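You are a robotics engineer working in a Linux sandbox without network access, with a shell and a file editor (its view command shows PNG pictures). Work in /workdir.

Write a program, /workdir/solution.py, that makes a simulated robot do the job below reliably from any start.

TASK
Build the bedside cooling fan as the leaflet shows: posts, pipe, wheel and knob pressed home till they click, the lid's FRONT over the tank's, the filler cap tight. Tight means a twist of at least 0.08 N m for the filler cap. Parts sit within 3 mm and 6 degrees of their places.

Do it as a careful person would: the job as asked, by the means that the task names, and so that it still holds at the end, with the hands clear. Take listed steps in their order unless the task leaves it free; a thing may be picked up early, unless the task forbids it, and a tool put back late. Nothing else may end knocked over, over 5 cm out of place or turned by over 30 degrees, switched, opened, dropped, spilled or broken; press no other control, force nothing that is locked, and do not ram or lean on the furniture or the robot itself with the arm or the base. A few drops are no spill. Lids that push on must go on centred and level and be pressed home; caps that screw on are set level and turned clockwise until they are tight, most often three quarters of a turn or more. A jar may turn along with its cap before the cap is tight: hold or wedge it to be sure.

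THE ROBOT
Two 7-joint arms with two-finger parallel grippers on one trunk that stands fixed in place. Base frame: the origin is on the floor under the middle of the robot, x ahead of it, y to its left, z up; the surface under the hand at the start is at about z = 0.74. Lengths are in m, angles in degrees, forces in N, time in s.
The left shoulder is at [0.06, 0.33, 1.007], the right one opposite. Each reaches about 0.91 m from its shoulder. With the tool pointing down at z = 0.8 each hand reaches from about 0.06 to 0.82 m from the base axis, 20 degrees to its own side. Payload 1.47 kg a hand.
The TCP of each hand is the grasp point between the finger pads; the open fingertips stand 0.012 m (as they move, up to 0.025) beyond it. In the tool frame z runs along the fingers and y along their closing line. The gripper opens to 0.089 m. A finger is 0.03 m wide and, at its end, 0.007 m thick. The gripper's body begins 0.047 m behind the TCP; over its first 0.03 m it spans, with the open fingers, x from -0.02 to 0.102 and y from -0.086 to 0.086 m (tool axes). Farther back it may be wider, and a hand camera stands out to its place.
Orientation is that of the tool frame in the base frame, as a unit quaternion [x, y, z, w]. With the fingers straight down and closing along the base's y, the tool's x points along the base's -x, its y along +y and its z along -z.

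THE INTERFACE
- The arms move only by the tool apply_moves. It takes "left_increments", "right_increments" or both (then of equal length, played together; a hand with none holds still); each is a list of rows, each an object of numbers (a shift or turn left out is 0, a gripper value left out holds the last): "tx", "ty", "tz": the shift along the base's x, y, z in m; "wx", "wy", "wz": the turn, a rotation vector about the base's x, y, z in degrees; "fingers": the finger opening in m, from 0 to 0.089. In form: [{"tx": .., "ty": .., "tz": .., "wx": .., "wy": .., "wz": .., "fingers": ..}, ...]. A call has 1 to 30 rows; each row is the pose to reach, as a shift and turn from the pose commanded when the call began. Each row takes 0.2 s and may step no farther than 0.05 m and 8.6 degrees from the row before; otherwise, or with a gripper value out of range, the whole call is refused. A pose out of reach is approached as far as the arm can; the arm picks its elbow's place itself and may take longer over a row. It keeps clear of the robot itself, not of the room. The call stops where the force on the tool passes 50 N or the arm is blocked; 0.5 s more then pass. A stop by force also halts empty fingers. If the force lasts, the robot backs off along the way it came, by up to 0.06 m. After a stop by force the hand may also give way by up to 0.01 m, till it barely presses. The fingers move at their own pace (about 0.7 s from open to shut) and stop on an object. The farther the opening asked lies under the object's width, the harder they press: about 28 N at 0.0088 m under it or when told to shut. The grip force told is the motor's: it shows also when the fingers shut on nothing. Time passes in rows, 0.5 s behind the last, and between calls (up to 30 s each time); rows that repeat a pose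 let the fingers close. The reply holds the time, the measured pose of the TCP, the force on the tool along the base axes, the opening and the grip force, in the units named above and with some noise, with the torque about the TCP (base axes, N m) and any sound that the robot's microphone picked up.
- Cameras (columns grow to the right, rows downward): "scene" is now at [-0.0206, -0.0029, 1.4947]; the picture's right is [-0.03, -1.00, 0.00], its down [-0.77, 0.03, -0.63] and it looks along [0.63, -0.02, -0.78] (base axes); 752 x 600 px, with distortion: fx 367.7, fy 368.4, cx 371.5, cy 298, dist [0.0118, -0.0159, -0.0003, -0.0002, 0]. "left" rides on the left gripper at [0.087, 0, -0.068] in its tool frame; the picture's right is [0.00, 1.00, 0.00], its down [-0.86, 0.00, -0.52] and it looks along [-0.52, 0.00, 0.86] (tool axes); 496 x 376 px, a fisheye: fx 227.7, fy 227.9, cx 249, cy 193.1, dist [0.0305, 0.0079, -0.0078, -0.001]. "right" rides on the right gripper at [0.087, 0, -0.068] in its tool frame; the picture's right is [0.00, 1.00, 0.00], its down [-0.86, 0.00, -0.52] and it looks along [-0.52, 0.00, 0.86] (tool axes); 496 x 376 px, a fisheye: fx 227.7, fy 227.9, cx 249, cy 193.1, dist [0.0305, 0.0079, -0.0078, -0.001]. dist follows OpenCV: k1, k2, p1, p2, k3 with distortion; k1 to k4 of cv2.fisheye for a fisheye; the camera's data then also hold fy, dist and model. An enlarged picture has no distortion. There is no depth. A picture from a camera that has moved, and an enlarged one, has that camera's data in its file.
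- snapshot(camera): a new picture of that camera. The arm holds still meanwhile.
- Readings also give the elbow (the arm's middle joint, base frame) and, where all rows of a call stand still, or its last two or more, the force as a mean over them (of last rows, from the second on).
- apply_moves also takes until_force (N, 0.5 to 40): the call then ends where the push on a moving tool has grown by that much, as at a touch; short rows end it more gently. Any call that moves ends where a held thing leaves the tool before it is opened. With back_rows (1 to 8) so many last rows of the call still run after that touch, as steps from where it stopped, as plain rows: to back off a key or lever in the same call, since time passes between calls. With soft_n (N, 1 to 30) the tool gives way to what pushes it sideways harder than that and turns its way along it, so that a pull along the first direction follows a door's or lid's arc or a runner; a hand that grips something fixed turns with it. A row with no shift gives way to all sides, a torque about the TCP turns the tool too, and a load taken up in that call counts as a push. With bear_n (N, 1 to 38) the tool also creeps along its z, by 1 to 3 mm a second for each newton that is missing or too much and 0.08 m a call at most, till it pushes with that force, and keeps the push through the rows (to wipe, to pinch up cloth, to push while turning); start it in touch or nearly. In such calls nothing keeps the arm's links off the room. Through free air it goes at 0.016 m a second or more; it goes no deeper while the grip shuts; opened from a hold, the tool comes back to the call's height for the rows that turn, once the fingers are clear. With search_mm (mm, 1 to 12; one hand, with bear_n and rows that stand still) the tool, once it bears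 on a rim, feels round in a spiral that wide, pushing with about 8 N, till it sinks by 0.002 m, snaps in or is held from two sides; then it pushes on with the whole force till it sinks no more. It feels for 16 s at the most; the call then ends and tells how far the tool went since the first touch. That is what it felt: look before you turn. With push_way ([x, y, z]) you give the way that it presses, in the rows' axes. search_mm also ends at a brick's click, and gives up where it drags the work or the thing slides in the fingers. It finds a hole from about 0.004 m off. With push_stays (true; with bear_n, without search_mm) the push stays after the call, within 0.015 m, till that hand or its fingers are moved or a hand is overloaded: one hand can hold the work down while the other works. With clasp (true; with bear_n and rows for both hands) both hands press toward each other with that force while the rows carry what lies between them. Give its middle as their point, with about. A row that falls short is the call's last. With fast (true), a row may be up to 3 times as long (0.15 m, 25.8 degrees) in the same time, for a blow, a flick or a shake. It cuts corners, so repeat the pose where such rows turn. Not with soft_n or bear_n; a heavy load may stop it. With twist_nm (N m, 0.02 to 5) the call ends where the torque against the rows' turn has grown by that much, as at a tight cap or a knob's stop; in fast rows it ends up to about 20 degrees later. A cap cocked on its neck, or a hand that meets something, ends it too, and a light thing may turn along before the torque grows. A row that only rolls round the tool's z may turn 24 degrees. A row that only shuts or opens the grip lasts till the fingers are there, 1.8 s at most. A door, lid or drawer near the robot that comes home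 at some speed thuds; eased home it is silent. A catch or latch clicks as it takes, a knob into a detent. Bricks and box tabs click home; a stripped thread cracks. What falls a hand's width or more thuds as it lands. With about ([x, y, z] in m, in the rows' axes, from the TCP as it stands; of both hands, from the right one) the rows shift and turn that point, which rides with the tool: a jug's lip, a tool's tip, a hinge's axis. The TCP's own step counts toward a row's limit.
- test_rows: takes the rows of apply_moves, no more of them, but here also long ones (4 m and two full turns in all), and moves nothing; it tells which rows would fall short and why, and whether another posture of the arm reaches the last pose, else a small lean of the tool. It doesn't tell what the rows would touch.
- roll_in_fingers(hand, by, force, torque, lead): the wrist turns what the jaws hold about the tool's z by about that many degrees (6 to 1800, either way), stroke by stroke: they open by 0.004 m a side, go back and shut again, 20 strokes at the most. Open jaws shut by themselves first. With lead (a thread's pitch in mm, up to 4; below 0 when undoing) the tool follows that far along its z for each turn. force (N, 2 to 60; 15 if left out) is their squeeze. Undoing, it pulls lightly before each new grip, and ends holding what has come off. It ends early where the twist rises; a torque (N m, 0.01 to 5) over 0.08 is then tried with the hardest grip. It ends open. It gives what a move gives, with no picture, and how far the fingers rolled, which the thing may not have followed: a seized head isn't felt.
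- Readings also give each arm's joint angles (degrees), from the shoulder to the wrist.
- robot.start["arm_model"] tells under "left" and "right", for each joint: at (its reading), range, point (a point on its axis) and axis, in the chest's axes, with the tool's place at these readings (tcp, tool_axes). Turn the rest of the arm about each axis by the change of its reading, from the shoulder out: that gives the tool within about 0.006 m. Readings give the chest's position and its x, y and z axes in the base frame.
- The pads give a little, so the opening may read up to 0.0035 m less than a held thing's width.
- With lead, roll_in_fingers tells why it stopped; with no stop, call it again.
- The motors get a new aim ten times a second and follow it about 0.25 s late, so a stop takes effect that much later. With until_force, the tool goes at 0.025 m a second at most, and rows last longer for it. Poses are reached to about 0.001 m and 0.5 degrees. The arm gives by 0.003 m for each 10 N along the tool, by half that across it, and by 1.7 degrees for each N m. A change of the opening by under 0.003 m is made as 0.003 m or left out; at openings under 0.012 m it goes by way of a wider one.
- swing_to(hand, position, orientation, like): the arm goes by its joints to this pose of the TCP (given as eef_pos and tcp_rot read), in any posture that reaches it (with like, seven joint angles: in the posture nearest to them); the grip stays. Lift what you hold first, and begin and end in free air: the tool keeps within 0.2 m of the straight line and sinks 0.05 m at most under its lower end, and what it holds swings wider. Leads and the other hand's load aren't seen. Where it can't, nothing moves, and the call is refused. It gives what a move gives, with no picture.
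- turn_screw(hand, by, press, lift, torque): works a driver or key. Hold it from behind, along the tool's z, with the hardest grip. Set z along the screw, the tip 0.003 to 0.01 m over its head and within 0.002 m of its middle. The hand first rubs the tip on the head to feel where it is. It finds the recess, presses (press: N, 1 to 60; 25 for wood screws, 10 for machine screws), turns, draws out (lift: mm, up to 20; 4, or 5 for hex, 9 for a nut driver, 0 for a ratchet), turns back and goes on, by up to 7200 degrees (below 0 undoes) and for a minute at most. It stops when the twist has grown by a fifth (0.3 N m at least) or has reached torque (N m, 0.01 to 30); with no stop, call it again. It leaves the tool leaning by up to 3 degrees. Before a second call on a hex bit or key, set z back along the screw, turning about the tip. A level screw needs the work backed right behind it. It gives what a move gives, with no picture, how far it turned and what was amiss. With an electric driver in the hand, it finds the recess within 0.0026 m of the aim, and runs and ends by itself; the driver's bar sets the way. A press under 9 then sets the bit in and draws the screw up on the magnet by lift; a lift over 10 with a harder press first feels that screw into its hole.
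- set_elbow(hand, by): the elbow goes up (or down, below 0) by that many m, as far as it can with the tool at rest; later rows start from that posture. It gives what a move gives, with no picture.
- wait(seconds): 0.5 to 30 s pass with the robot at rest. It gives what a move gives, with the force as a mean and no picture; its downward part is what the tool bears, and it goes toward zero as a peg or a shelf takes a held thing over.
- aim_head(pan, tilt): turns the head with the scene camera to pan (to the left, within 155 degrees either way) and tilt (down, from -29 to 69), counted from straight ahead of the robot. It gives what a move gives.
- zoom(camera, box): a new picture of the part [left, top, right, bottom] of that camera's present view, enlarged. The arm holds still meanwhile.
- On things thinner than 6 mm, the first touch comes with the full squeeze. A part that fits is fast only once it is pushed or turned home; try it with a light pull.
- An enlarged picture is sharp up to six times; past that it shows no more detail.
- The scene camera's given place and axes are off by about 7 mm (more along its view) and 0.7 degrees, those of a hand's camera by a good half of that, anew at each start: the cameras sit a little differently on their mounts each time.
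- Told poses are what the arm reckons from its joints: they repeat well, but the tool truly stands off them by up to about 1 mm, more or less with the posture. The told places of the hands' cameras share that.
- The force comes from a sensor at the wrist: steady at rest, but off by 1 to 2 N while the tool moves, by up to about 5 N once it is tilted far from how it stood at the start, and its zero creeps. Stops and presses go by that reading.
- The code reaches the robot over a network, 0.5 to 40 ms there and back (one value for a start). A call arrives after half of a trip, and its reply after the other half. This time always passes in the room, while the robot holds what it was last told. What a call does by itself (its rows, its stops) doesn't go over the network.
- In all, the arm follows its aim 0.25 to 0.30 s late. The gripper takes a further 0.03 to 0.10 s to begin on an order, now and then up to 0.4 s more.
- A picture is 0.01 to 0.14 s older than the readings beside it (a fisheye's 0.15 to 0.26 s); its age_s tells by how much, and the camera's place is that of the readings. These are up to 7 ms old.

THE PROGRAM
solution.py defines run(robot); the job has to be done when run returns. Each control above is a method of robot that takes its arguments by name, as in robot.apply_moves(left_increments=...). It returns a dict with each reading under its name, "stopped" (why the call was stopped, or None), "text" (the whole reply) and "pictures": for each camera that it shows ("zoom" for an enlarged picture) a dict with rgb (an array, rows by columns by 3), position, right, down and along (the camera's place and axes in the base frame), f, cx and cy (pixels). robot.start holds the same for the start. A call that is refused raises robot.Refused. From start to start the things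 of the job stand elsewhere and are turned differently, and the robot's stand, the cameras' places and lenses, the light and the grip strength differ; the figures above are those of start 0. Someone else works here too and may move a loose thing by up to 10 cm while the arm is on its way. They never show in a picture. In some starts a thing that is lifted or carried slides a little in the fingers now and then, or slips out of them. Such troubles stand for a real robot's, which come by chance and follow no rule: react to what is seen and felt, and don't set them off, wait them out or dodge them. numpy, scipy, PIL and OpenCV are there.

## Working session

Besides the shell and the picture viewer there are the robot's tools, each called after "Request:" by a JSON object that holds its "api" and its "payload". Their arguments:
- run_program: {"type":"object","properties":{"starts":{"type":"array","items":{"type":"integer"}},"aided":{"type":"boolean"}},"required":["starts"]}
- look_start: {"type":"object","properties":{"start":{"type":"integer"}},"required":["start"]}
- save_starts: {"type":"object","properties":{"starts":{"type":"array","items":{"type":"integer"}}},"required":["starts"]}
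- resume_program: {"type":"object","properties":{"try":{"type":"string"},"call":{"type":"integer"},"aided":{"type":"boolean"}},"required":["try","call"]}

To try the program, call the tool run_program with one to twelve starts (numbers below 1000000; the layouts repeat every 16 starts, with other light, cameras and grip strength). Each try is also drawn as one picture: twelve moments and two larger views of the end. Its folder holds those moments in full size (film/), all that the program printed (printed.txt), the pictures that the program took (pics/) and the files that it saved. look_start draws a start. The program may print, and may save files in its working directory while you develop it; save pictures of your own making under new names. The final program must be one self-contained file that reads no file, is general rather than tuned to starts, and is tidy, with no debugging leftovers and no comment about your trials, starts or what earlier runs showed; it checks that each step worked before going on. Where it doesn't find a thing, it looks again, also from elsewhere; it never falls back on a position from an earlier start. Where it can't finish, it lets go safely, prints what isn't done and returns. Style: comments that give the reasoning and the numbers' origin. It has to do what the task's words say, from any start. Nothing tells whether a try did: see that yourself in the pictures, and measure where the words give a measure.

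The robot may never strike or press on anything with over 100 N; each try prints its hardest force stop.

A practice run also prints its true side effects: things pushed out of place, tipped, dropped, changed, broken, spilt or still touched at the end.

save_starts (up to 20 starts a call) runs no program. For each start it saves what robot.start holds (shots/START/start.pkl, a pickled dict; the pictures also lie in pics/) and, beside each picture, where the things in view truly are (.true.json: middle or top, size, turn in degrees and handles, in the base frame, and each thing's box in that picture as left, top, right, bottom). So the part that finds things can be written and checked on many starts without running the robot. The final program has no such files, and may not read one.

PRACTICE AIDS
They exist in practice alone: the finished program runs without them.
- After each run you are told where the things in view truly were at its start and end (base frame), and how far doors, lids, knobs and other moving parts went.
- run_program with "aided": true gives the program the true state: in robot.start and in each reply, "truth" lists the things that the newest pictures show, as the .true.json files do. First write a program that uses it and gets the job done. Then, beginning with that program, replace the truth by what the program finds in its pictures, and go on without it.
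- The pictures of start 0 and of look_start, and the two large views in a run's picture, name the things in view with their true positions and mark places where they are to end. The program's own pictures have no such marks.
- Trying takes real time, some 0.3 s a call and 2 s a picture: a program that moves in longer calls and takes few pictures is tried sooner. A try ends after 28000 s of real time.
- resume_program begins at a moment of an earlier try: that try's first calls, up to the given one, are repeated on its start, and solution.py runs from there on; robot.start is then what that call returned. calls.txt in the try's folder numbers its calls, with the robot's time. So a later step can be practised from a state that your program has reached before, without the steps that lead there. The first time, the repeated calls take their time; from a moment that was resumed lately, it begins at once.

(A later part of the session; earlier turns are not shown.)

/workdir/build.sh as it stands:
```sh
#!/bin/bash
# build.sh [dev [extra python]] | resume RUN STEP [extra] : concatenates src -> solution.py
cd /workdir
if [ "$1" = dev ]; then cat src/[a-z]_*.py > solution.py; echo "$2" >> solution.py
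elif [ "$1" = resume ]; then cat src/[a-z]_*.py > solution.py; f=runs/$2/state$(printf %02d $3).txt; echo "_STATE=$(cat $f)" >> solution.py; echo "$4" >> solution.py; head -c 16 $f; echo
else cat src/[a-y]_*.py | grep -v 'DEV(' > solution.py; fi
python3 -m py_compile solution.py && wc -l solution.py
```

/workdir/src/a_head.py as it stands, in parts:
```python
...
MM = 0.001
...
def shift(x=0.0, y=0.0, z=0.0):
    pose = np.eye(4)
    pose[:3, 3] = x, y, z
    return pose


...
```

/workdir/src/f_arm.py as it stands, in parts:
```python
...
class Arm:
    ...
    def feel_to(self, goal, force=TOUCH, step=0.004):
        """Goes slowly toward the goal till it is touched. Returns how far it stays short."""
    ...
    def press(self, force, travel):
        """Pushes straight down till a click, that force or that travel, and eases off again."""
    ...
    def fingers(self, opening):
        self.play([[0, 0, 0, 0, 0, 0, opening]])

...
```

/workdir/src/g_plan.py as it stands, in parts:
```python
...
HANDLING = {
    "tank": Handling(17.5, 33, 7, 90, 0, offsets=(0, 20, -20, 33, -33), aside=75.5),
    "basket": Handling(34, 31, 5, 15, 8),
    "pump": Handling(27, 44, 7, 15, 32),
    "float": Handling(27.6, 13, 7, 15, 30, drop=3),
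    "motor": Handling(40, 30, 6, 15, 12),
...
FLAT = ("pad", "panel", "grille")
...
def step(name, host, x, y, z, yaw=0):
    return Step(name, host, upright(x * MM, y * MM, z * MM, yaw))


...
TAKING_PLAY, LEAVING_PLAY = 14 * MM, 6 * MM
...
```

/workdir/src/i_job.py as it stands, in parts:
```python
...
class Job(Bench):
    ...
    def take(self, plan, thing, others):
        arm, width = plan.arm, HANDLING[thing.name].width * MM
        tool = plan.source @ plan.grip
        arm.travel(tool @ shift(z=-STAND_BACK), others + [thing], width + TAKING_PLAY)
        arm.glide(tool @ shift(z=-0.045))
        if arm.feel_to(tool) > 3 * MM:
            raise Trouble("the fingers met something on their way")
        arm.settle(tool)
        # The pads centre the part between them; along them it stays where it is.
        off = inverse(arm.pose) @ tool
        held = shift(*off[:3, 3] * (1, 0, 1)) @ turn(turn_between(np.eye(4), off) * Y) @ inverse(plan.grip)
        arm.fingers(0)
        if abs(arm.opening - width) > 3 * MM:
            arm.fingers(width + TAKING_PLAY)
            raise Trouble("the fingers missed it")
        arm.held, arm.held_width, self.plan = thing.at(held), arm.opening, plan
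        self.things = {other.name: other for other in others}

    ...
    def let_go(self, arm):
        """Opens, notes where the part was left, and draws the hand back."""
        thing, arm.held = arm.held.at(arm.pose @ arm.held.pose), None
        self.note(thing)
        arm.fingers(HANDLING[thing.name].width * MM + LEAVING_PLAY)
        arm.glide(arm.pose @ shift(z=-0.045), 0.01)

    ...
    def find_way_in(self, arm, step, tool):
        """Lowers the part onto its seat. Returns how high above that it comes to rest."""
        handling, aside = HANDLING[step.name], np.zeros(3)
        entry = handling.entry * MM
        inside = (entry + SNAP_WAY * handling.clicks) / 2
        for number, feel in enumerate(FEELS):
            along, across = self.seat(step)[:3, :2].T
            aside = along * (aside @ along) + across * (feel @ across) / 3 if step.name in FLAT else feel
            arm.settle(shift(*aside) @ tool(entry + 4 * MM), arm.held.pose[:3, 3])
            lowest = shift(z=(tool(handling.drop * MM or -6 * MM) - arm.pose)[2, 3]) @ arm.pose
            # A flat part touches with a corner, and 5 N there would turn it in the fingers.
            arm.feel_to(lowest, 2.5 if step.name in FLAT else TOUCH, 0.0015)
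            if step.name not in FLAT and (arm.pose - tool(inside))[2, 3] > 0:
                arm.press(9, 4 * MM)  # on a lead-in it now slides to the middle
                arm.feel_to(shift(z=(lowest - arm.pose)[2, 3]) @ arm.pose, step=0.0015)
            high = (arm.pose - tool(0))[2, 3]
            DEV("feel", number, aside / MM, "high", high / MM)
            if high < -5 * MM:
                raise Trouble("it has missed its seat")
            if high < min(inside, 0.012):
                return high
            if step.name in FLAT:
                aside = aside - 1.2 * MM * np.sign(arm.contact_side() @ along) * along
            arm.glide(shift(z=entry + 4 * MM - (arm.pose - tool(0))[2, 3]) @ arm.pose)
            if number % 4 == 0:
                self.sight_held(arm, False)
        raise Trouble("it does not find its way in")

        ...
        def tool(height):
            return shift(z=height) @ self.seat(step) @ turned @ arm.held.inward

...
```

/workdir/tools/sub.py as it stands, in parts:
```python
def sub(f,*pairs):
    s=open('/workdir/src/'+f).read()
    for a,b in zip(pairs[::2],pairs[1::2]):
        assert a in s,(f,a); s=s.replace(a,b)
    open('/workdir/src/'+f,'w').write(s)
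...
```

```bash
cd /workdir && cat src/e_survey.py src/h_bench.py src/z_dev.py
```

```text
# ---------------------------------------------------------------------------------------------
# Finding things on the table
# ---------------------------------------------------------------------------------------------

def stitch(pictures):
    """Enlarged pictures of a camera at rest differ only in scale and offset: joins them."""
    f = min(p["f"] for p in pictures)
    starts = np.array([np.array([-p["cx"], -p["cy"]]) * f / p["f"] for p in pictures])
    sizes = np.array([np.array(p["rgb"].shape[1::-1]) * f / p["f"] for p in pictures])
    low = starts.min(0)
    width, height = ((starts + sizes).max(0) - low).astype(int)
    rgb = np.zeros((height, width, 3), np.uint8)
    for picture, start in zip(pictures, starts):
        cv2.warpAffine(picture["rgb"], np.c_[np.eye(2) * f / picture["f"], start - low],
                       (width, height), rgb, borderMode=cv2.BORDER_TRANSPARENT)
    return {**pictures[0], "rgb": rgb, "f": f, "cx": -low[0], "cy": -low[1]}


class Table:
    """The table's top: the hull of the large patches of wood in a view."""

    def __init__(self, view):
        step = 0.005
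        grid = lattice(np.arange(0.2, 1.1, step), spread(0.8, step))
        grid = grid.reshape(-1, len(spread(0.8, step)), 3) + TABLE * Z
        wood = (view.read(view.colour("wood"), view.project(grid)) > 0.5).astype(np.uint8)
        wood = cv2.morphologyEx(wood, cv2.MORPH_CLOSE, np.ones((3, 3)))
        # The legs are of the same wood, but under 0.1 m wide on the top's level.
        wood = cv2.morphologyEx(wood, cv2.MORPH_OPEN, np.ones((3, 25)))
        _, labels, stats, _ = cv2.connectedComponentsWithStats(wood)
        areas = stats[1:, cv2.CC_STAT_AREA]
        top = np.isin(labels, 1 + np.flatnonzero(areas > 0.08 * areas.max()))
        self.sides = ConvexHull(grid[top][:, :2]).equations.copy()
        # The board's front face shows too; it adds up to 0.03 m on the robot's side.
        self.sides[:, 2] += 0.03 * np.maximum(-self.sides[:, 0], 0)

    def margin(self, points):
        """How far inside the edge each point lies."""
        return -(points[..., :2] @ self.sides[:, :2].T + self.sides[:, 2]).max(-1)


def standing(thing):
    """The poses (over the base's origin) in which the thing can stand, a few degrees apart."""
    if thing.name == "leaflet":  # it faces the robot and leans back on its stand
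        return [upright(0, 0, yaw=yaw - 90) @ turn(-LEAFLET_LEAN * X) for yaw in spread(30, 3)]
    if thing.shape.drums[0]:
        return [upright(0, 0)]
    return [upright(0, 0, yaw=yaw) for yaw in range(0, 360, 6)]


def lying(thing):
    """The poses in which the thing lies on its side."""
    shape = thing.shape
    # The pipe rests on its thick head and its thinner socket, and so slopes by 3 degrees.
    slope, height = (3, 10 * MM) if thing.name == "pipe" else (0, shape.size[1] / 2)
    return [upright(0, 0, TABLE + height, yaw) @ turn((90 - slope) * X) @ shift(*-shape.middle)
            for yaw in range(0, 360, 8)]


def rests_of(thing):
    """The families of poses in which the thing may be found, the likeliest first."""
    if thing.name in ("pad", "panel", "grille", "post"):
        return [lying(thing)]
    return [standing(thing)] + ([lying(thing)] if thing.shape.drums[0] else [])


def main_colour(thing):
    """The colour of most of the thing's surface, and the middle of that part (own frame)."""
    areas, sums = {}, {}
    for piece in thing.at(np.eye(4)).pieces:
        for solid in (s for s in piece.shape.solids if s.colour):
            area = solid.half @ np.roll(solid.half, 1)
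            areas[solid.colour] = areas.get(solid.colour, 0) + area
            sums[solid.colour] = sums.get(solid.colour, 0) + area * carry(piece.pose, solid.centre)
    colour = max(areas, key=areas.get)
    return colour, sums[colour] / areas[colour]


def find(view, thing, others, rests, table):
    """Looks for the thing wherever the view shows its colour. Returns likeness and pose."""
    colour, anchor = main_colour(thing)
    size = min(norm(np.ptp(thing.at(rests[0]).corners, axis=0)), 0.2)
    step, middle = np.clip(size / 25, 2 * MM, 7 * MM), carry(rests[0], anchor)
    xs, ys = np.arange(0.25, 1.1, step), spread(0.75, step)
    spots = lattice(xs, ys, [middle[2]])
    coloured = view.read(view.colour(colour), view.project(spots)) * (table.margin(spots) > -0.03)
    some = coloured > 0
    coloured[some] *= np.isinf(first_hit(others, view.eye, spots[some] - view.eye, 2 * MM))
    coloured = cv2.GaussianBlur(coloured.reshape(len(xs), -1), (0, 0), size / step / 7)
    count, labels = cv2.connectedComponents(
        (coloured > max(0.08, 0.3 * coloured.max())).astype(np.uint8))
    patches = [coloured * (labels == label) for label in range(1, count)]
    rough = []
    for patch in sorted(patches, key=np.max, reverse=True)[:6]:
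        near = spots[patch.ravel() > 0.6 * patch.max()]
        for rest in rests:
            pose = moved(rest, (near.mean(0) - carry(rest, anchor)) * (1, 1, 0))
            rough.append(search([view], thing, others, [pose], near - near.mean(0), step / 2))
    best = (0.0, thing.pose)
    for _, pose in sorted(rough, key=lambda found: -found[0])[:8]:
        pose = fit([view], thing.at(pose), others, pose, (5, 5, 2, 0.3, 0.3, 3),
                   shift(*thing.at(pose).middle), (5, 3, 2, 2))
        best = max(best, (likeness_of([view], thing.at(pose), others), pose), key=lambda f: f[0])
    return best


# ---------------------------------------------------------------------------------------------
# What is where
# ---------------------------------------------------------------------------------------------

# A model that lies on its thing has a likeness of 0.65 to 0.9; on other things it stays under 0.5.
SEEN, SURE = 0.52, 0.68
# The colours of the table and of the tank's rim as shares of the lid's white.
WOOD, RIM_BLUE = (0.52, 0.39, 0.31), (0.55, 0.79, 1.01)
# How far a pose may be off (mm, degrees) for a thing that stands on the table or in a guide.
ON_TABLE, IN_GUIDE = (4, 4, 0.7, 0.2, 0.2, 2), (2, 2, 1.5, 1.5, 1.5, 1.5)
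AT_REST = (0.7, 0.7, 0.4, 0.1, 0.1, 0.4)  # measured before: only the arm's own errors are new


def yaws(reach, step):
    return [yaw * Z for yaw in spread(reach, step)]


def levelled(thing):
    """The thing set squarely on the table, if it was seen about so."""
    if tilt_of(thing.pose) > 3 or abs(thing.pose[2, 3] - TABLE) > 0.01:
        return thing
    return thing.at(upright(*thing.pose[:2, 3], yaw=yaw_of(thing.pose)))


def surroundings(thing, margin):
    return (thing.corners[:, None] + lattice((-margin, margin), (-margin, margin))).reshape(-1, 3)


def measure(views, thing, others):
    """The thing as close views show it, if it is within 25 mm of where it was thought to be."""
    guesses = [thing]
    if tilt_of(thing.pose) > 10:  # it may lie the other way round, or on a rack (a rough model)
        guesses.append(thing.at(moved(thing.pose, spin=180 * Z, about=thing.middle)))
        others = [piece for piece in pieces_of(others) if "rack" not in piece.name]
    found, likeness = max((measure_from(views, guess, others) for guess in guesses), key=lambda f: f[1])
    if likeness < SEEN:
        raise Trouble("it is not where it should be")
    return found


def measure_from(views, thing, others):
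    stands, height = tilt_of(thing.pose) < 5, thing.pose[2, 3] - TABLE
    spins = yaws(0 if stands and thing.shape.drums[0] else 6, 3)
    found = locate(views, thing, others, (25, 25, 0), ON_TABLE, spins=spins)[0]
    found = found.at(shift(z=(thing.pose - found.pose)[2, 3]) @ found.pose)
    if stands and thing.name in FLAT:  # a slot lets it lean, but only sideways
        found, likeness = locate(views, found, others, (4, 5, 0), (2, 2, 0.4, 2, 0.1, 1),
                                 found.pose @ shift(*thing.shape.middle), spread(3, 1)[:, None] * X)
    elif stands and height < 0.01 and thing.name != "pipe":  # the pipe may stand on its peg
        found, likeness = locate(views, found, others, (4, 4, 0), (2, 2, 0.3, 0.1, 0.1, 2))
    else:
        found, likeness = locate(views, found, others, (5, 5, 6), (2, 2, 2, 2, 2, 2),
                                 spins=lattice(spread(2, 2), spread(2, 2)))
    return found, likeness


def measure_seated(views, thing, others):
    """Like measure_from, for a part in its seat. That hides a flat part's ends, but fixes them too."""
    flat = thing.name in FLAT
    return locate(views, thing, others, (0, 5, 12) if flat else (6, 6, 6),
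                  (0.3 if flat else 2, 2, 2, 2, 2, 2), thing.pose @ shift(*thing.shape.middle))


class Bench:
    """The robot's arms, and all things on the table as they were last seen."""

    def __init__(self, robot):
        self.robot = robot
        self.arms = [Arm(robot, "left"), Arm(robot, "right")]
        kit = [part("leaflet"), part("tank"), part("lid"), *RACKS, *map(part, (
            "basket", "float", "knob", "cap", "wheel", "motor", "pump", "pipe"))]
        self.order = [thing.name for thing in kit] + ["pad", "panel", "grille", "post"]
        self.things, self.missing = {}, {thing.name: thing for thing in kit}
        self.table, self.scene_correction = None, np.eye(4)

    @property
    def tank(self):
        return self.things["tank"]

    def note(self, thing):
        self.things[thing.name] = thing
        self.missing.pop(thing.name, None)

    def besides(self, *names):
        return [thing for name, thing in self.things.items() if name not in names]

    def use(self, arm):
        """The arms don't avoid each other, so only one is over the table at a time."""
        for other in self.arms:
            if other is not arm:
                other.park(self.besides())
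        return arm

    def scene(self):
        """The whole table from the head, with both arms out of the way."""
        self.use(None)
        picture = self.robot.start["pictures"]["scene"]
        wide, tiles = View(picture, camera_pose(picture), 1), []
        for y in (0.45, -0.45, 0):
            pixels = wide.project(lattice((0.32, 0.97), (y - 0.26, y + 0.26), (TABLE, TABLE + 0.08)))
            box = np.clip([pixels.min(0), pixels.max(0)], 0, wide.size).astype(int)
            tiles.append(self.robot.zoom(camera="scene", box=box.ravel().tolist())["pictures"]["zoom"])
        picture = stitch(tiles)
        view = View(picture, self.scene_correction @ camera_pose(picture), 1)
        view.white = view.median(lattice(0.65 + spread(0.2, 0.02), spread(0.5, 0.02), [TABLE])) / WOOD
        return view

    def survey(self):
        """Finds every thing anew, the large and plain ones first so that they mislead no search."""
        view = self.scene()
        self.table = Table(view)
        known, self.things = self.things, {}
        self.missing.update(known)
        for name in (name for name in self.order if name in self.missing):
            thing, likeness = self.missing[name], 0
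            if "rack" in name and not thing.load:  # too dull to be found, and needed no more
                self.note(thing)
                continue
            if name in known:
                thing, likeness = locate([view], thing, self.besides(), (12, 12, 0), ON_TABLE)
            self.seek(view, thing, likeness)

    def seek(self, view, thing, likeness=0):
        """Notes the thing where the view shows it best, if it beats its present likeness."""
        pose = thing.pose
        for rests in rests_of(thing):
            if likeness < SURE or thing.name == "pipe":
                better, found = find(view, thing, self.besides(thing.name), rests, self.table)
                if better > likeness:
                    likeness, pose = better, found
        if likeness > SEEN:
            self.note(levelled(thing.at(pose)))

    def vantage(self, arm, point, twist=0, lean=0, back=(0.03, 0, 0.17)):
        """A free pose in reach from which the hand's camera faces the point."""
        place = arm.polar(shift(*point) @ DOWN)[:3]
        tools = np.array([shift(z=rise) @ arm.from_polar(*place, 0, -lean - more, twist)
                          @ shift(*-np.array(back))
                          for rise in (0, 0.03, 0.07) for more in range(0, 50, 5)])
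        good = ((arm.posture(tools)[2] < 0.9)
                & (arm.room(tools, hand_balls(0.089), self.besides()) > 0.9))
        if not good.any():
            raise Trouble(f"the {arm.side} hand has nowhere to look from")
        return tools[good.argmax()]

    def require(self, name):
        """Looks for a missing thing again: from the head, then from above with both hands."""
        if name in self.missing:
            self.survey()
        for y, x in itertools.product((0.1, 0.4, -0.1, -0.4), (0.55, 0.75)):
            if name in self.missing:
                arm, spot = self.use(self.arms[y < 0]), np.array([x, y, TABLE])
                arm.travel(self.vantage(arm, spot, 0, 15, (-0.05, 0, 0.3)), self.besides(), 0.089)
                self.seek(arm.look(spot + lattice((-0.2, 0.2), (-0.22, 0.22))), self.missing[name])
        if name in self.missing:
            raise Trouble(f"the {name} is nowhere to be seen")

    def calibrate(self, arm):
        """Finds how the hand's camera sits on its mount, from five views of the tank's rim."""
        views, sightings = [], []
        for twist, lean, back in ((0, 35, (0, 0, 0.17)), (-80, 5, (0, -0.04, 0.16)),
                                  (0, 5, (0.05, 0.06, 0.16)), (0, 5, (0.05, -0.06, 0.16)),
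                                  (80, 5, (0, 0.04, 0.16))):
            goal = self.vantage(self.use(arm), carry(self.tank.pose, RIM * MM * Z), twist, lean, back)
            arm.travel(goal, self.besides(), 0.089)
            view = arm.look(carry(self.tank.pose, lattice((-0.11, 0.11), (-0.11, 0.11), [0.04])))
            tank = locate([view], self.tank, [], (40, 40, 10), IN_GUIDE, spins=yaws(3, 3))[0]
            tank, likeness = locate([view], tank, [], (6, 6, 8), (3, 3, 4, 1, 1, 1))
            if likeness < SEEN:
                raise Trouble("the tank is not where it was")
            self.note(tank.at(upright(*tank.pose[:2, 3], yaw=yaw_of(tank.pose))))
            points, normals = view.visible_edges(tank, self.besides("tank"))
            pixels, local = view.project(points), carry(tank.inward, points)
            gaps, clear = view.nearest_edges(pixels, normals, 2)
            rim = (clear > 0.2) & (abs(local[:, :2]).max(1) > 0.083) & (local[:, 2] > 0.03)
            views.append(view)
            sightings.append((view.pose, local[rim], (pixels + normals * gaps[:, None])[rim],
                              normals[rim]))
            arm.white = view.median(carry(tank.pose, frame(76, 76, RIM)[:, :3])) / RIM_BLUE

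        def unpack(x):
            return shift(*x[:3] * MM) @ turn(x[3:6]), moved(self.tank.pose, x[6:9] * MM, x[9] * Z)

        def misses(x):
            correction, pose = unpack(x)
            rows = [[5 * x[8]]]  # the table's height is known, the camera's along the tool hardly
            for view, (told, local, pixels, normals) in zip(views, sightings):
                view.pose = told @ correction
                rows.append(((view.project(carry(pose, local)) - pixels) * normals).sum(1))
            return np.hstack(rows)

        result = least_squares(misses, least_squares(misses, np.zeros(10)).x, loss="soft_l1")
        if np.quantile(abs(result.fun), 0.8) > 0.8:  # pixels; a tank at rest gives about 0.3
            raise Trouble("the views of the tank disagree")
        arm.correction, pose = unpack(result.x)
        self.note(self.tank.at(pose))

    def prepare(self):
        """Finds the kit, and brings all three cameras into line with the arms."""
        self.require("tank")
        if all(arm.correction is not None for arm in self.arms):
            return
        for arm in self.arms:
            if arm.correction is None:
                self.calibrate(arm)
        seen, likeness = locate([self.scene()], self.tank, [], (40, 40, 0), ON_TABLE, spins=yaws(2, 2))
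        if likeness > SEEN:
            self.scene_correction = self.tank.pose @ levelled(seen).inward
            for thing in self.besides("tank"):
                self.note(levelled(thing.at(self.scene_correction @ thing.pose)))




# ======== DEV ONLY ========
import time as _time, pickle as _pickle, traceback as _tb
np.set_printoptions(precision=2, suppress=True, linewidth=220)
_LOG=open('log.txt','w'); _S=dict(clock=0,n=0,calls=0,zooms=0,t0=_time.time()); _OUT=[]
def DEV(*a): print('%6.1f c%d'%(_S['clock'],_S['calls']),*['%.2f'%v if isinstance(v,float) else v for v in a],file=_LOG,flush=True)
def _draw(view,thing,others,text):
    im=np.ascontiguousarray(view.rgb[...,::-1])
    pts,_=view.visible_edges(thing,others)
    for u in view.project(pts): cv2.circle(im,tuple(np.rint(u*16).astype(int).tolist()),10,(255,0,255),-1,cv2.LINE_AA,4)
    if im.shape[1]>800:
        c=np.clip(view.project(thing.middle).astype(int)-248,0,view.size-496); im=im[c[1]:c[1]+496,c[0]:c[0]+496].copy()
    cv2.putText(im,text,(3,16),0,0.55,(0,255,255),1); return im
_locate=locate
def locate(views,thing,others,reach,freedom,axes=None,spins=((0,0,0),)):
    t0=_time.time(); r,l=_locate(views,thing,others,reach,freedom,axes,spins); _S['n']+=1
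    R=np.eye(3) if axes is None else axes[:3,:3]
    DEV('  locate#%d'%_S['n'],thing.name,reach,'L',float(l),views[-1].likeness(r,others,np.zeros((1,3)),MM)[:,0],'d',(r.middle-thing.middle)@R/MM,turn_between(thing.pose,r.pose)@R,'at',r.pose[:3,3]/MM,'%.1fs'%(_time.time()-t0))
    cv2.imwrite('v%03d_%s.jpg'%(_S['n'],thing.name.replace(' ','')),np.hstack([_draw(v,r,others,'%d %s %.2f'%(_S['n'],thing.name,l))[:490] for v in views]),[1,85])
    _pickle.dump(dict(n=_S['n'],call=_S['calls'],views=[_venc(v) for v in views],thing=_enc(thing),others=[_enc(o) for o in others],args=(reach,freedom,axes,spins),result=r.pose,L=l),_FITS); _FITS.flush()
    return r,l
_FITS=open('fits.pkl','wb')
def _venc(v): return dict(k=getattr(v,'k',None),pose=v.pose,white=v.white,truth=getattr(v,'truth',None),tool=v.in_front[0].pose if v.in_front else None,opening=getattr(v,'opening',0),side=getattr(v,'side',''))
_look=Arm.look
def _l(self,*a,**k):
    v=_look(self,*a,**k); v.k=_S['zooms']-1; v.truth=_S.get('truth'); v.opening=self.opening; v.side=self.side; return v
Arm.look=_l
_find=find
def find(view,thing,others,rests,table):
    l,p=_find(view,thing,others,rests,table); DEV('  find',thing.name,len(rests),float(l),p[:3,3]/MM); return l,p
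def _wrap(cls,name,show):
    f=getattr(cls,name)
    def g(self,*a,**k):
        show(self,*a,**k); return f(self,*a,**k)
    setattr(cls,name,g)
def _enc(t): return (t.name,t.pose.tolist(),[_enc(l) for l in t.load])
def _dec(e): return Thing(e[0],SHAPES[e[0]],np.array(e[1]),tuple(map(_dec,e[2])))
def _mark(s,k):
    st=STEPS[k]; DEV('=== STEP',k,st.name,'real %.0f'%(_time.time()-_S['t0']))
    if s.table is None: return
    pics={c:{a:(b.shape if a=='rgb' else np.array(b).tolist()) for a,b in p.items()} for c,p in s.robot.start['pictures'].items()}
    open('state%02d.txt'%k,'w').write(repr(dict(calls=_S['calls'],things=[_enc(t) for t in s.things.values()],missing=[_enc(t) for t in s.missing.values()],table=s.table.sides.tolist(),sc=s.scene_correction.tolist(),arms=[(a.correction.tolist(),a.white.tolist(),a.parked) for a in s.arms],pics=pics)))
_wrap(Job,'carry_out',_mark)
_STATE=None; _init=Job.__init__
def _i(s,robot):
    _init(s,robot)
    if _STATE:
        S=_STATE; s.things={e[0]:_dec(e) for e in S['things']}; s.missing={e[0]:_dec(e) for e in S['missing']}
        s.table=Table.__new__(Table); s.table.sides=np.array(S['table']); s.scene_correction=np.array(S['sc']); _S['calls']=S['calls']
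        for a,(c,w,p) in zip(s.arms,S['arms']): a.correction,a.white,a.parked=np.array(c),np.array(w),p
        robot.start['pictures']={c:{a:(np.zeros(b,np.uint8) if a=='rgb' else b) for a,b in p.items()} for c,p in S['pics'].items()}
Job.__init__=_i
_wrap(Job,'take',lambda s,p,t,o:DEV('take',t.name,p.arm.side,'merit',float(p.merit),'lean',float(np.degrees(np.arctan2(p.grip[2,0],-p.grip[2,2]))),p.grip[:3,3]/MM))
for _n in('survey','calibrate','deliver','put_down','draw_tank_near','confirm','back_off'): _wrap(Job,_n,lambda s,*a,_n=_n,**k:DEV(_n))
_deliver=Job.deliver
def _d(self,step):
    _S['step']=step; return _deliver(self,step)
Job.deliver=_d
_wrap(Job,'let_go',lambda s,arm:DEV('let_go',arm.held.name,'foot in seat',(inverse(s.seat(_S['step']))@arm.pose@arm.held.pose)[:3,3]/MM if 'step' in _S and 'tank' in s.things else '',arm.sounds))
_wrap(Arm,'press',lambda s,f,t,*a:DEV('press',f,t/MM))
_wrap(Trouble,'__init__',lambda s,*a:DEV('!!! TROUBLE',*a))
class _Robot:
    def __init__(s,r): s.r=r; s.start=r.start; s.Refused=r.Refused
    def __getattr__(s,name):
        def f(**k):
            try: r=getattr(s.r,name)(**k)
            except s.r.Refused as e: DEV('!!! REFUSED',name,e); raise
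            _S['calls']+=1; _S['clock']=r.get('clock',_S['clock'])
            h=k.get('hand') or next((x[:-11] for x in k if x.endswith('_increments')),None)
            extra={a:b for a,b in r.items() if not a.startswith(('left_','right_','chest','head','left joints','right joints','stopped','stops so')) and a not in('text','truth','pictures','clock')}
            if h and h+'_eef_pos' in r:
                DEV('    .',name[:5],h[0],len(k.get(h+'_increments',[])),'u' if 'until_force' in k else '',np.array(r[h+'_eef_pos'])*1e3,'F',r[h+'_contact_force'],'T',r[h+'_wrist_torque'],'w',r[h+'_width']*1e3,'J',np.rint(r[h+'_joint angles']).astype(int),(r['stopped'] or '')[8:110].replace('the force on the tool changed by as much as was asked','TOUCH').split(';')[0],extra or '')
            elif extra and name!='zoom': DEV('    .',name,extra)
            if name=='zoom': _S['zooms']+=1; _S['truth']=r.get('truth')
            if r.get('truth') and name=='zoom': DEV('    truth',[(t['name'].split()[-1],*[round(c*1e3) for c in t['centre']],t['yaw'],t['tilt']) for t in r['truth']])
            return r
        return f
_run=run
def run(robot):
    try: _run(_Robot(robot))
    except Exception: DEV(_tb.format_exc()); print(_tb.format_exc()[-600:])
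    DEV('END real %.0f'%(_time.time()-_S['t0']))
```

```bash
cd /workdir && cat src/d_view.py; cat tools/env.py; cat tools/sub.py; ls runs | tail -20
```

```text
# ---------------------------------------------------------------------------------------------
# Pictures, and fitting the models to them
# ---------------------------------------------------------------------------------------------

def ramp(value, zero, one):
    return np.clip((value - zero) / (one - zero), 0, 1)


def colour_maps(rgb):
    """How well each pixel (white-balanced, paper white = 1) matches each colour, 0 to 1."""
    hue, sat, value = cv2.split(cv2.cvtColor(rgb, cv2.COLOR_RGB2HSV))

    def near(centre, full, none):
        return ramp(abs(wrap(hue - centre)), none, full)

    grey = ramp(sat, 0.34, 0.2)
    return {
        "blue": near(205, 20, 40) * ramp(sat, 0.15, 0.3),
        "navy": near(220, 12, 25) * ramp(sat, 0.4, 0.55),
        "green": near(135, 30, 50) * ramp(sat, 0.2, 0.35),
        "orange": near(24, 10, 18) * np.maximum(ramp(sat * value, 0.3, 0.45), ramp(sat, 0.6, 0.7)),
        "red": near(358, 8, 15) * ramp(sat, 0.4, 0.55),
        "straw": near(48, 14, 21) * ramp(sat, 0.3, 0.42),
        "wood": near(22, 8, 14) * ramp(sat, 0.2, 0.3),
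        "grey": grey,
        "pale": grey * ramp(value, 0.3, 0.5),
        "dark": grey * ramp(value, 0.55, 0.4),
    }


def camera_pose(picture):
    pose = shift(*picture["position"])
    axes = np.array([picture["right"], picture["down"], picture["along"]]).T
    pose[:3, :3] = Rotation.from_matrix(axes).as_matrix()
    return pose


class View:
    """An enlarged (and so undistorted) picture with the pose of its camera."""
    DIRECTIONS = 12

    def __init__(self, picture, pose, white, in_front=()):
        self.rgb, self.pose, self.white, self.in_front = picture["rgb"], pose, white, in_front
        self.f, self.centre = picture["f"], np.array([picture["cx"], picture["cy"]])
        self.size = np.array(self.rgb.shape[1::-1])
        self.store = {}

    @property
    def eye(self):
        return self.pose[:3, 3]

    def project(self, points):
        local = (points - self.eye) @ self.pose[:3, :3]
        return self.f * local[..., :2] / np.maximum(local[..., 2:], 0.01) + self.centre

    def rays(self, pixels):
        flat = (pixels - self.centre) / self.f
        return np.concatenate([flat, np.ones_like(flat[..., :1])], -1) @ self.pose[:3, :3].T

    def on_level(self, pixels, z):
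        rays = self.rays(pixels)
        return self.eye + rays * (z - self.eye[2]) / np.minimum(rays[..., 2:], -0.01)

    def shows(self, pixels, border=3):
        return ((pixels >= border) & (pixels <= self.size - 1 - border)).all(-1)

    def pixels_per_mm(self, point):
        return self.f * MM / max((point - self.eye) @ self.pose[:3, 2], 0.05)

    def cached(self, key, make):
        if key not in self.store:
            self.store[key] = make()
        return self.store[key]

    def smooth(self, sigma):
        return self.cached(("smooth", sigma), lambda: cv2.GaussianBlur(
            (self.rgb / self.white).astype(np.float32), (0, 0), sigma))

    def colour(self, name):
        return self.cached("colours", lambda: colour_maps(self.smooth(1.2)))[name]

    def edge_maps(self, slack):
        """Per direction of the normal: how clear an edge lies within slack pixels, 0 to 1."""
        def make():
            image = np.log(self.smooth(1.0) + 0.15)  # so that an edge in shade counts as well
            dx, dy = (cv2.Sobel(image, -1, i, 1 - i) / 8 for i in (1, 0))
            xx, xy, yy = ((a * b).sum(-1) for a, b in ((dx, dx), (dx, dy), (dy, dy)))
            usual = 3 * np.median(np.sqrt(xx + yy)) + 0.01
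            disc = cv2.getStructuringElement(cv2.MORPH_ELLIPSE, (2 * slack + 1,) * 2)
            maps = []
            for a in np.arange(self.DIRECTIONS) * np.pi / self.DIRECTIONS:
                # The change across the edge less that along it: grain and corners cancel.
                across = (xx - yy) * float(np.cos(2 * a)) + 2 * xy * float(np.sin(2 * a))
                strength = np.sqrt(np.maximum(across, 0))
                clear = strength / (strength + usual)
                maps.append(cv2.GaussianBlur(cv2.dilate(clear, disc), (0, 0), 0.7 * slack))
            return np.array(maps)
        return self.cached(("edges", slack), make)

    def read(self, image, pixels, layer=None):
        """The nearest pixels' values; 0 outside the picture."""
        col, row = np.moveaxis(np.clip(np.rint(pixels), 0, self.size - 1).astype(int), -1, 0)
        return (image[row, col] if layer is None else image[layer, row, col]) * self.shows(pixels)

    def median(self, points):
        """The picture's middling colour at these points."""
        pixels = self.project(points)
        col, row = pixels[self.shows(pixels)].astype(int).T
        return np.median(self.rgb[row, col], axis=0)

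    def visible_edges(self, thing, others):
        """Points on the edges that nothing hides, and the edges' normals in the picture."""
        edges = [(piece.pose, piece.shape.edges_from(carry(piece.inward, self.eye)))
                 for piece in thing.pieces]
        points = np.vstack([carry(pose, rows[:, :3]) for pose, rows in edges])
        along = np.vstack([rows[:, 3:] @ pose[:3, :3].T for pose, rows in edges])
        rays, pixels = points - self.eye, self.project(points)
        along = self.project(points + along * MM) - pixels
        seen = (self.shows(pixels) & (norm(along) > 0.15 * self.pixels_per_mm(thing.middle))
                & (first_hit([thing], self.eye, rays, -0.2 * MM) > 1)
                & (first_hit([*others, *self.in_front], self.eye, rays, 0.5 * MM) > 1))
        return points[seen], unit(along[seen])[:, ::-1] * (1, -1)

    def visible_faces(self, thing, others):
        """Points on the thing's faces by colour, and points in a band just outside its outline."""
        band = 4 * MM
        pixels = self.project(thing.corners)
        margin = band / MM * self.pixels_per_mm(thing.middle)
        low = np.clip(pixels.min(0) - margin, 0, self.size)
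        high = np.clip(pixels.max(0) + margin, 0, self.size)
        # An additive sequence covers the box evenly without lining up with thin faces.
        rays = self.rays(low + (high - low) * (np.arange(500)[:, None] * [0.754878, 0.56984] % 1))
        depths = np.hstack([piece.entries(self.eye, rays) for piece in thing.pieces])
        depth, wider = depths.min(1), first_hit([thing], self.eye, rays, band)
        hidden = first_hit([*others, *self.in_front], self.eye, rays)
        colours = np.array([solid.colour or "" for piece in thing.pieces
                            for solid in piece.shape.solids])[depths.argmin(1)]
        faces = {}
        for colour in sorted(set(colours[depth < hidden]) - {""}):
            chosen = (depth < hidden) & (colours == colour)
            faces[colour] = self.eye + rays[chosen] * depth[chosen, None]
        around = np.isinf(depth) & np.isfinite(wider) & np.isinf(hidden)
        return faces, self.eye + rays[around] * wider[around, None]

    def likeness(self, thing, others, shifts, slack):
        """Per shift of the thing: how well its edges and how well its colours match, 0 to 1."""
        points, normals = self.visible_edges(thing, others)
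        faces, around = self.visible_faces(thing, others)
        if len(points) < 8 or not faces:
            return np.zeros((2, len(shifts)))
        shifts = shifts[:, None]
        layer = np.rint(heading(normals) / 180 * self.DIRECTIONS).astype(int) % self.DIRECTIONS
        slack = int(np.clip(round(slack / MM * self.pixels_per_mm(thing.middle)), 1, 4))
        edges = self.read(self.edge_maps(slack), self.project(points + shifts), layer).mean(1)
        colours = sum(self.read(self.colour(name), self.project(face + shifts)).sum(1)
                      for name, face in faces.items()) / sum(map(len, faces.values()))
        if len(around):
            main = self.colour(max(faces, key=lambda name: len(faces[name])))
            colours = colours * (1 - 0.7 * self.read(main, self.project(around + shifts)).mean(1))
        return np.array([edges, colours])

    def nearest_edges(self, pixels, normals, reach):
        """Along each normal: the offset (pixels) of the likeliest edge, and how clear it is."""
        offsets = spread(reach + 1.5, 0.5)
        lines = pixels[:, None] + normals[:, None] * offsets[:, None]
        profile = 0
        for aside in (-2, -1, 0, 1, 2):
            at = (lines + aside * normals[:, None, ::-1] * (1, -1)).astype(np.float32)
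            profile = profile + cv2.remap(self.smooth(0.8), at, None, cv2.INTER_CUBIC,
                                          borderMode=cv2.BORDER_REPLICATE) / 5
        slope = norm(profile[:, 2:] - profile[:, :-2])
        before, here, after = slope[:, :-2], slope[:, 1:-1], slope[:, 2:]
        offsets = offsets[2:-2]
        merit = np.sqrt(here) * np.exp(-(offsets / reach) ** 2) * (here >= before) * (here > after)
        best = np.arange(len(pixels)), merit.argmax(1)
        bend = np.minimum(before[best] - 2 * here[best] + after[best], -1e-9)
        clear = (merit[best] > 0) * ramp(here[best], 0.01, 0.05)
        return np.where(clear, offsets[best[1]] + (before[best] - after[best]) / bend / 4, 0), clear


def search(views, thing, others, poses, shifts, slack):
    """The best of these poses of the thing under these shifts, with its likeness (0 to 1)."""
    best = (-1, None)
    for pose in poses:
        merit = np.mean([view.likeness(thing.at(pose), others, shifts, slack) for view in views],
                        axis=(0, 1))
        if merit.max() > best[0]:
            best = merit.max(), moved(pose, shifts[merit.argmax()])
    return best


def fit(views, thing, others, pose, freedom, axes, reaches=(2.5, 1.5, 0.8, 0.6)):
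    """Draws the model's edges onto those of the pictures, beginning at this pose.

    freedom: how far the thing's own pose may be off, as three shifts (mm) along and three turns
    (degrees) about the axes. In what the pictures leave open, the thing keeps its own pose.
    reaches: how far from the model an edge is looked for in each round, in mm.
    """
    rotation, pivot = axes[:3, :3], axes[:3, 3]
    scale = np.array(freedom) * ([MM] * 3 + [np.pi / 180] * 3)
    state = np.r_[(carry(pose @ thing.inward, pivot) - pivot) @ rotation,
                  np.radians(turn_between(thing.pose, pose)) @ rotation] / scale
    for reach in reaches:
        slopes, gaps, widths, trusts = [], [], [], []
        for view in views:
            points, normals = view.visible_edges(thing.at(pose), others)
            if len(points) < 8:
                continue
            pixels = view.project(points)
            sharpness = view.pixels_per_mm(points.mean(0))
            width = max(reach * sharpness, 2)
            gap, clear = view.nearest_edges(pixels, normals, width)
            motions = [*rotation.T[:, None], *np.cross(rotation.T[:, None], points - pivot)]
            slope = [((view.project(points + 1e-5 * m) - pixels) * normals).sum(1) / 1e-5
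                     for m in motions]
            slopes.append(np.transpose(slope) * scale)
            gaps.append(gap)
            widths.append(np.full(len(gap), width / 3))
            # Neighbouring points err alike, so each counts as if good to 1.5 pixels and 0.7 mm.
            trusts.append(clear / (1.5 ** 2 + (0.7 * sharpness) ** 2))
        if not slopes:
            break
        slope, gap, width = np.vstack(slopes), np.hstack(gaps), np.hstack(widths)
        step = np.zeros(6)
        for softness in (3, 2, 1, 1):
            weight = np.hstack(trusts) / (1 + ((gap - slope @ step) / (softness * width)) ** 2) ** 2
            step = np.linalg.solve((slope.T * weight) @ slope + np.eye(6),
                                   (slope.T * weight) @ gap - state)
        state += step
        change = state * scale
        pose = moved(thing.pose, rotation @ change[:3], np.degrees(rotation @ change[3:]), pivot)
    return pose


def locate(views, thing, others, reach, freedom, axes=None, spins=((0, 0, 0),)):
    """Finds the thing near its pose: within reach (mm along the axes), under one of the spins.

    Returns the thing as found and its likeness.
    """
    axes = shift(*thing.middle) if axes is None else axes
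    rotation, pivot = axes[:3, :3], axes[:3, 3]
    step = max(max(reach) / 8, 1)
    shifts = lattice(*(spread(r, step) for r in reach)) * MM @ rotation.T
    poses = [moved(thing.pose, spin=rotation @ spin, about=pivot) for spin in spins]
    pose = search(views, thing, others, poses, shifts, 0.7 * step * MM)[1]
    pose = fit(views, thing, others, pose, freedom, axes)
    return thing.at(pose), likeness_of(views, thing.at(pose), others)


def likeness_of(views, thing, others):
    return search(views, thing, others, [thing.pose], np.zeros((1, 3)), MM)[0]


"""exec the src files for offline work"""
import glob, pickle, time, sys
for _f in sorted(glob.glob('/workdir/src/[a-y]_*.py')): exec(compile(open(_f).read(),_f,'exec'))
np.set_printoptions(precision=2, suppress=True, linewidth=200)
def draw(view,things,others=(),k=1,crop=None,size=None,text=''):
    im=np.ascontiguousarray(view.rgb[...,::-1]); lo=np.zeros(2)
    if crop is not None:
        p=view.project(np.vstack([t.corners for t in things])); c=(p.min(0)+p.max(0))/2; h=(p.max(0)-p.min(0)).max()/2*crop
        k=size/(2*h); lo=c-h; im=cv2.warpAffine(im,np.array([[k,0,-lo[0]*k],[0,k,-lo[1]*k]]),(size,size),flags=cv2.INTER_CUBIC)
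    elif k!=1: im=cv2.warpAffine(im,np.array([[k,0,0.],[0,k,0]]),tuple((view.size*k).astype(int)),flags=cv2.INTER_CUBIC)
    for t in things:
        pts,_=view.visible_edges(t,[o for o in list(things)+list(others) if o is not t])
        for u in (view.project(pts)-lo)*k: cv2.circle(im,tuple(np.rint(u*16).astype(int)),12,(255,0,255),-1,cv2.LINE_AA,4)
    cv2.putText(im,text,(3,13),0,0.42,(0,255,255),1)
    return im
def sheet(ims,cols,name='tmp/a.png'):
    h=max(i.shape[0] for i in ims); w=max(i.shape[1] for i in ims); M=np.zeros((-(-len(ims)//cols)*h,cols*w,3),np.uint8)
    for k,i in enumerate(ims): M[k//cols*h:k//cols*h+i.shape[0],k%cols*w:k%cols*w+i.shape[1]]=i
    cv2.imwrite('/workdir/'+name,M)
def from_truth(t):
    n=t['name'].split()[-1]; s=SHAPES[n]; P=upright(*t['centre'],t['yaw'])
    return Thing(n,s,P@shift(z=-s.height/2))
import json
def dec(e): return Thing(e[0],SHAPES[e[0]],np.array(e[1]),tuple(map(dec,e[2])))
def load_view(run,e):
    f=sorted(glob.glob(f'/workdir/runs/{run}/pics/*_zoom.png'),key=lambda s:int(s.split('/')[-1].split('_')[0]))[e['k']]
    p=json.load(open(f[:-3]+'json')); p['rgb']=cv2.imread(f)[...,::-1].copy()
    v=View(p,e['pose'],e['white'],[Thing('fingers',finger_shape(e['opening']),e['tool'])] if e['tool'] is not None else ()); v.truth=e['truth']; v.tool=e['tool']; v.side=e['side']; v.opening=e['opening']; return v
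def load_fits(run):
    f=open(f'/workdir/runs/{run}/fits.pkl','rb'); out=[]
    while True:
        try: out.append(pickle.load(f))
        except EOFError: return out
def DEV(*a): print('   DEV',*['%.2f'%v if isinstance(v,float) else v for v in a])
def load_job(run,k):
    class R: start={}
    S=eval(open(f'/workdir/runs/{run}/state{k:02d}.txt').read()); s=Job(R)
    s.things={e[0]:dec(e) for e in S['things']}; s.missing={}
    s.table=Table.__new__(Table); s.table.sides=np.array(S['table']); return s
def load_pic(f):
    p=json.load(open(f[:-3]+'json')); p['rgb']=cv2.imread(f)[...,::-1].copy(); return p
def first_scene(run):
    fs=sorted(glob.glob(f'/workdir/runs/{run}/pics/*_zoom.png'),key=lambda s:int(s.split('/')[-1].split('_')[0]))[:3]
    p=stitch([load_pic(f) for f in fs]); v=View(p,camera_pose(p),1)
    v.white=v.median(lattice(0.65 + spread(0.2, 0.02), spread(0.5, 0.02), [TABLE])) / WOOD; return v
def job_at(run,k,call):
    J=load_job(run,k)
    for e in load_fits(run):
        if e['call']>call: break
        if e['thing'][0] in J.things:
            if e['call']>call-15:
                for o in e['others']:
                    if o[0] in J.things and len(o[2])==len(J.things[o[0]].load): J.note(dec(o))
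                J.note(J.things[e['thing'][0]].at(e['result']))
    return J
def sub(f,*pairs):
    s=open('/workdir/src/'+f).read()
    for a,b in zip(pairs[::2],pairs[1::2]):
        assert a in s,(f,a); s=s.replace(a,b)
    open('/workdir/src/'+f,'w').write(s)
def between(f,a,b,new):
    s=open('/workdir/src/'+f).read(); i=s.index(a); j=s.index(b,i+1) if b else len(s)
    open('/workdir/src/'+f,'w').write(s[:i]+new+s[j:])
015_start17
015_start20
015_start25
015_start28
016_start18
016_start19
016_start21
016_start23
016_start28
016_start30
017_start21
017_start23
017_start30
017_start32
017_start38
017_start40
017_start42
017_start43
017_start45
017_start47
```

```bash
cd /workdir && cat > /tmp/e.py <<'EOF'
import sys; sys.path.insert(0,'tools')
from sub import *
sub('i_job.py',
'''        if abs(arm.opening - width) > 3 * MM:
''','''        if not -3 * MM < arm.opening - width < 5 * MM:  # the pipe's socket is 4 mm wider
''',
'''        arm.fingers(HANDLING[thing.name].width * MM + LEAVING_PLAY)
''','''        arm.fingers(arm.opening + LEAVING_PLAY)
''',
'''            if step.name not in FLAT and (arm.pose - tool(inside))[2, 3] > 0:
                arm.press(9, 4 * MM)  # on a lead-in it now slides to the middle
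                arm.feel_to(shift(z=(lowest - arm.pose)[2, 3]) @ arm.pose, step=0.0015)
''','''            high = (arm.pose - tool(0))[2, 3]
            if step.name not in FLAT and high > inside:
                arm.press(9, 4 * MM)  # on a lead-in it now slides to the middle
                arm.feel_to(shift(z=(lowest - arm.pose)[2, 3]) @ arm.pose, step=0.0015)
            elif step.name in FLAT and (handling.drop + 2) * MM < high < entry - 0.015:
                arm.feel_to(lowest, 7)  # it is well into its guides and only rubs in them
''')
EOF
python3 /tmp/e.py && ./build.sh dev && cat tools/ov.sh
```

```text
1930 solution.py
#!/bin/bash
# ov.sh run [from_step [to_step]] : overview
for d in /workdir/runs/$1*; do echo "## $d"; grep -E "STEP|!!!|take |feel |let_go|confirm [a-z]|END|draw_tank|push_home|put_down|Error" $d/log.txt | sed -E 's/ +/ /g; s/\[ /[/g; s/ \]/]/g' | cut -c1-150 | awk -v a=${2:-0} -v b=${3:-99} '/STEP/{s=$5+0; if(s>=a&&s<=b)printf "\n"} {if(s>=a&&s<=b)printf "%s | ", $0}' | sed -E 's/\| +[0-9.]+ c/| c/g; s/foot in seat //g; s/=== STEP//g'; echo; done
```

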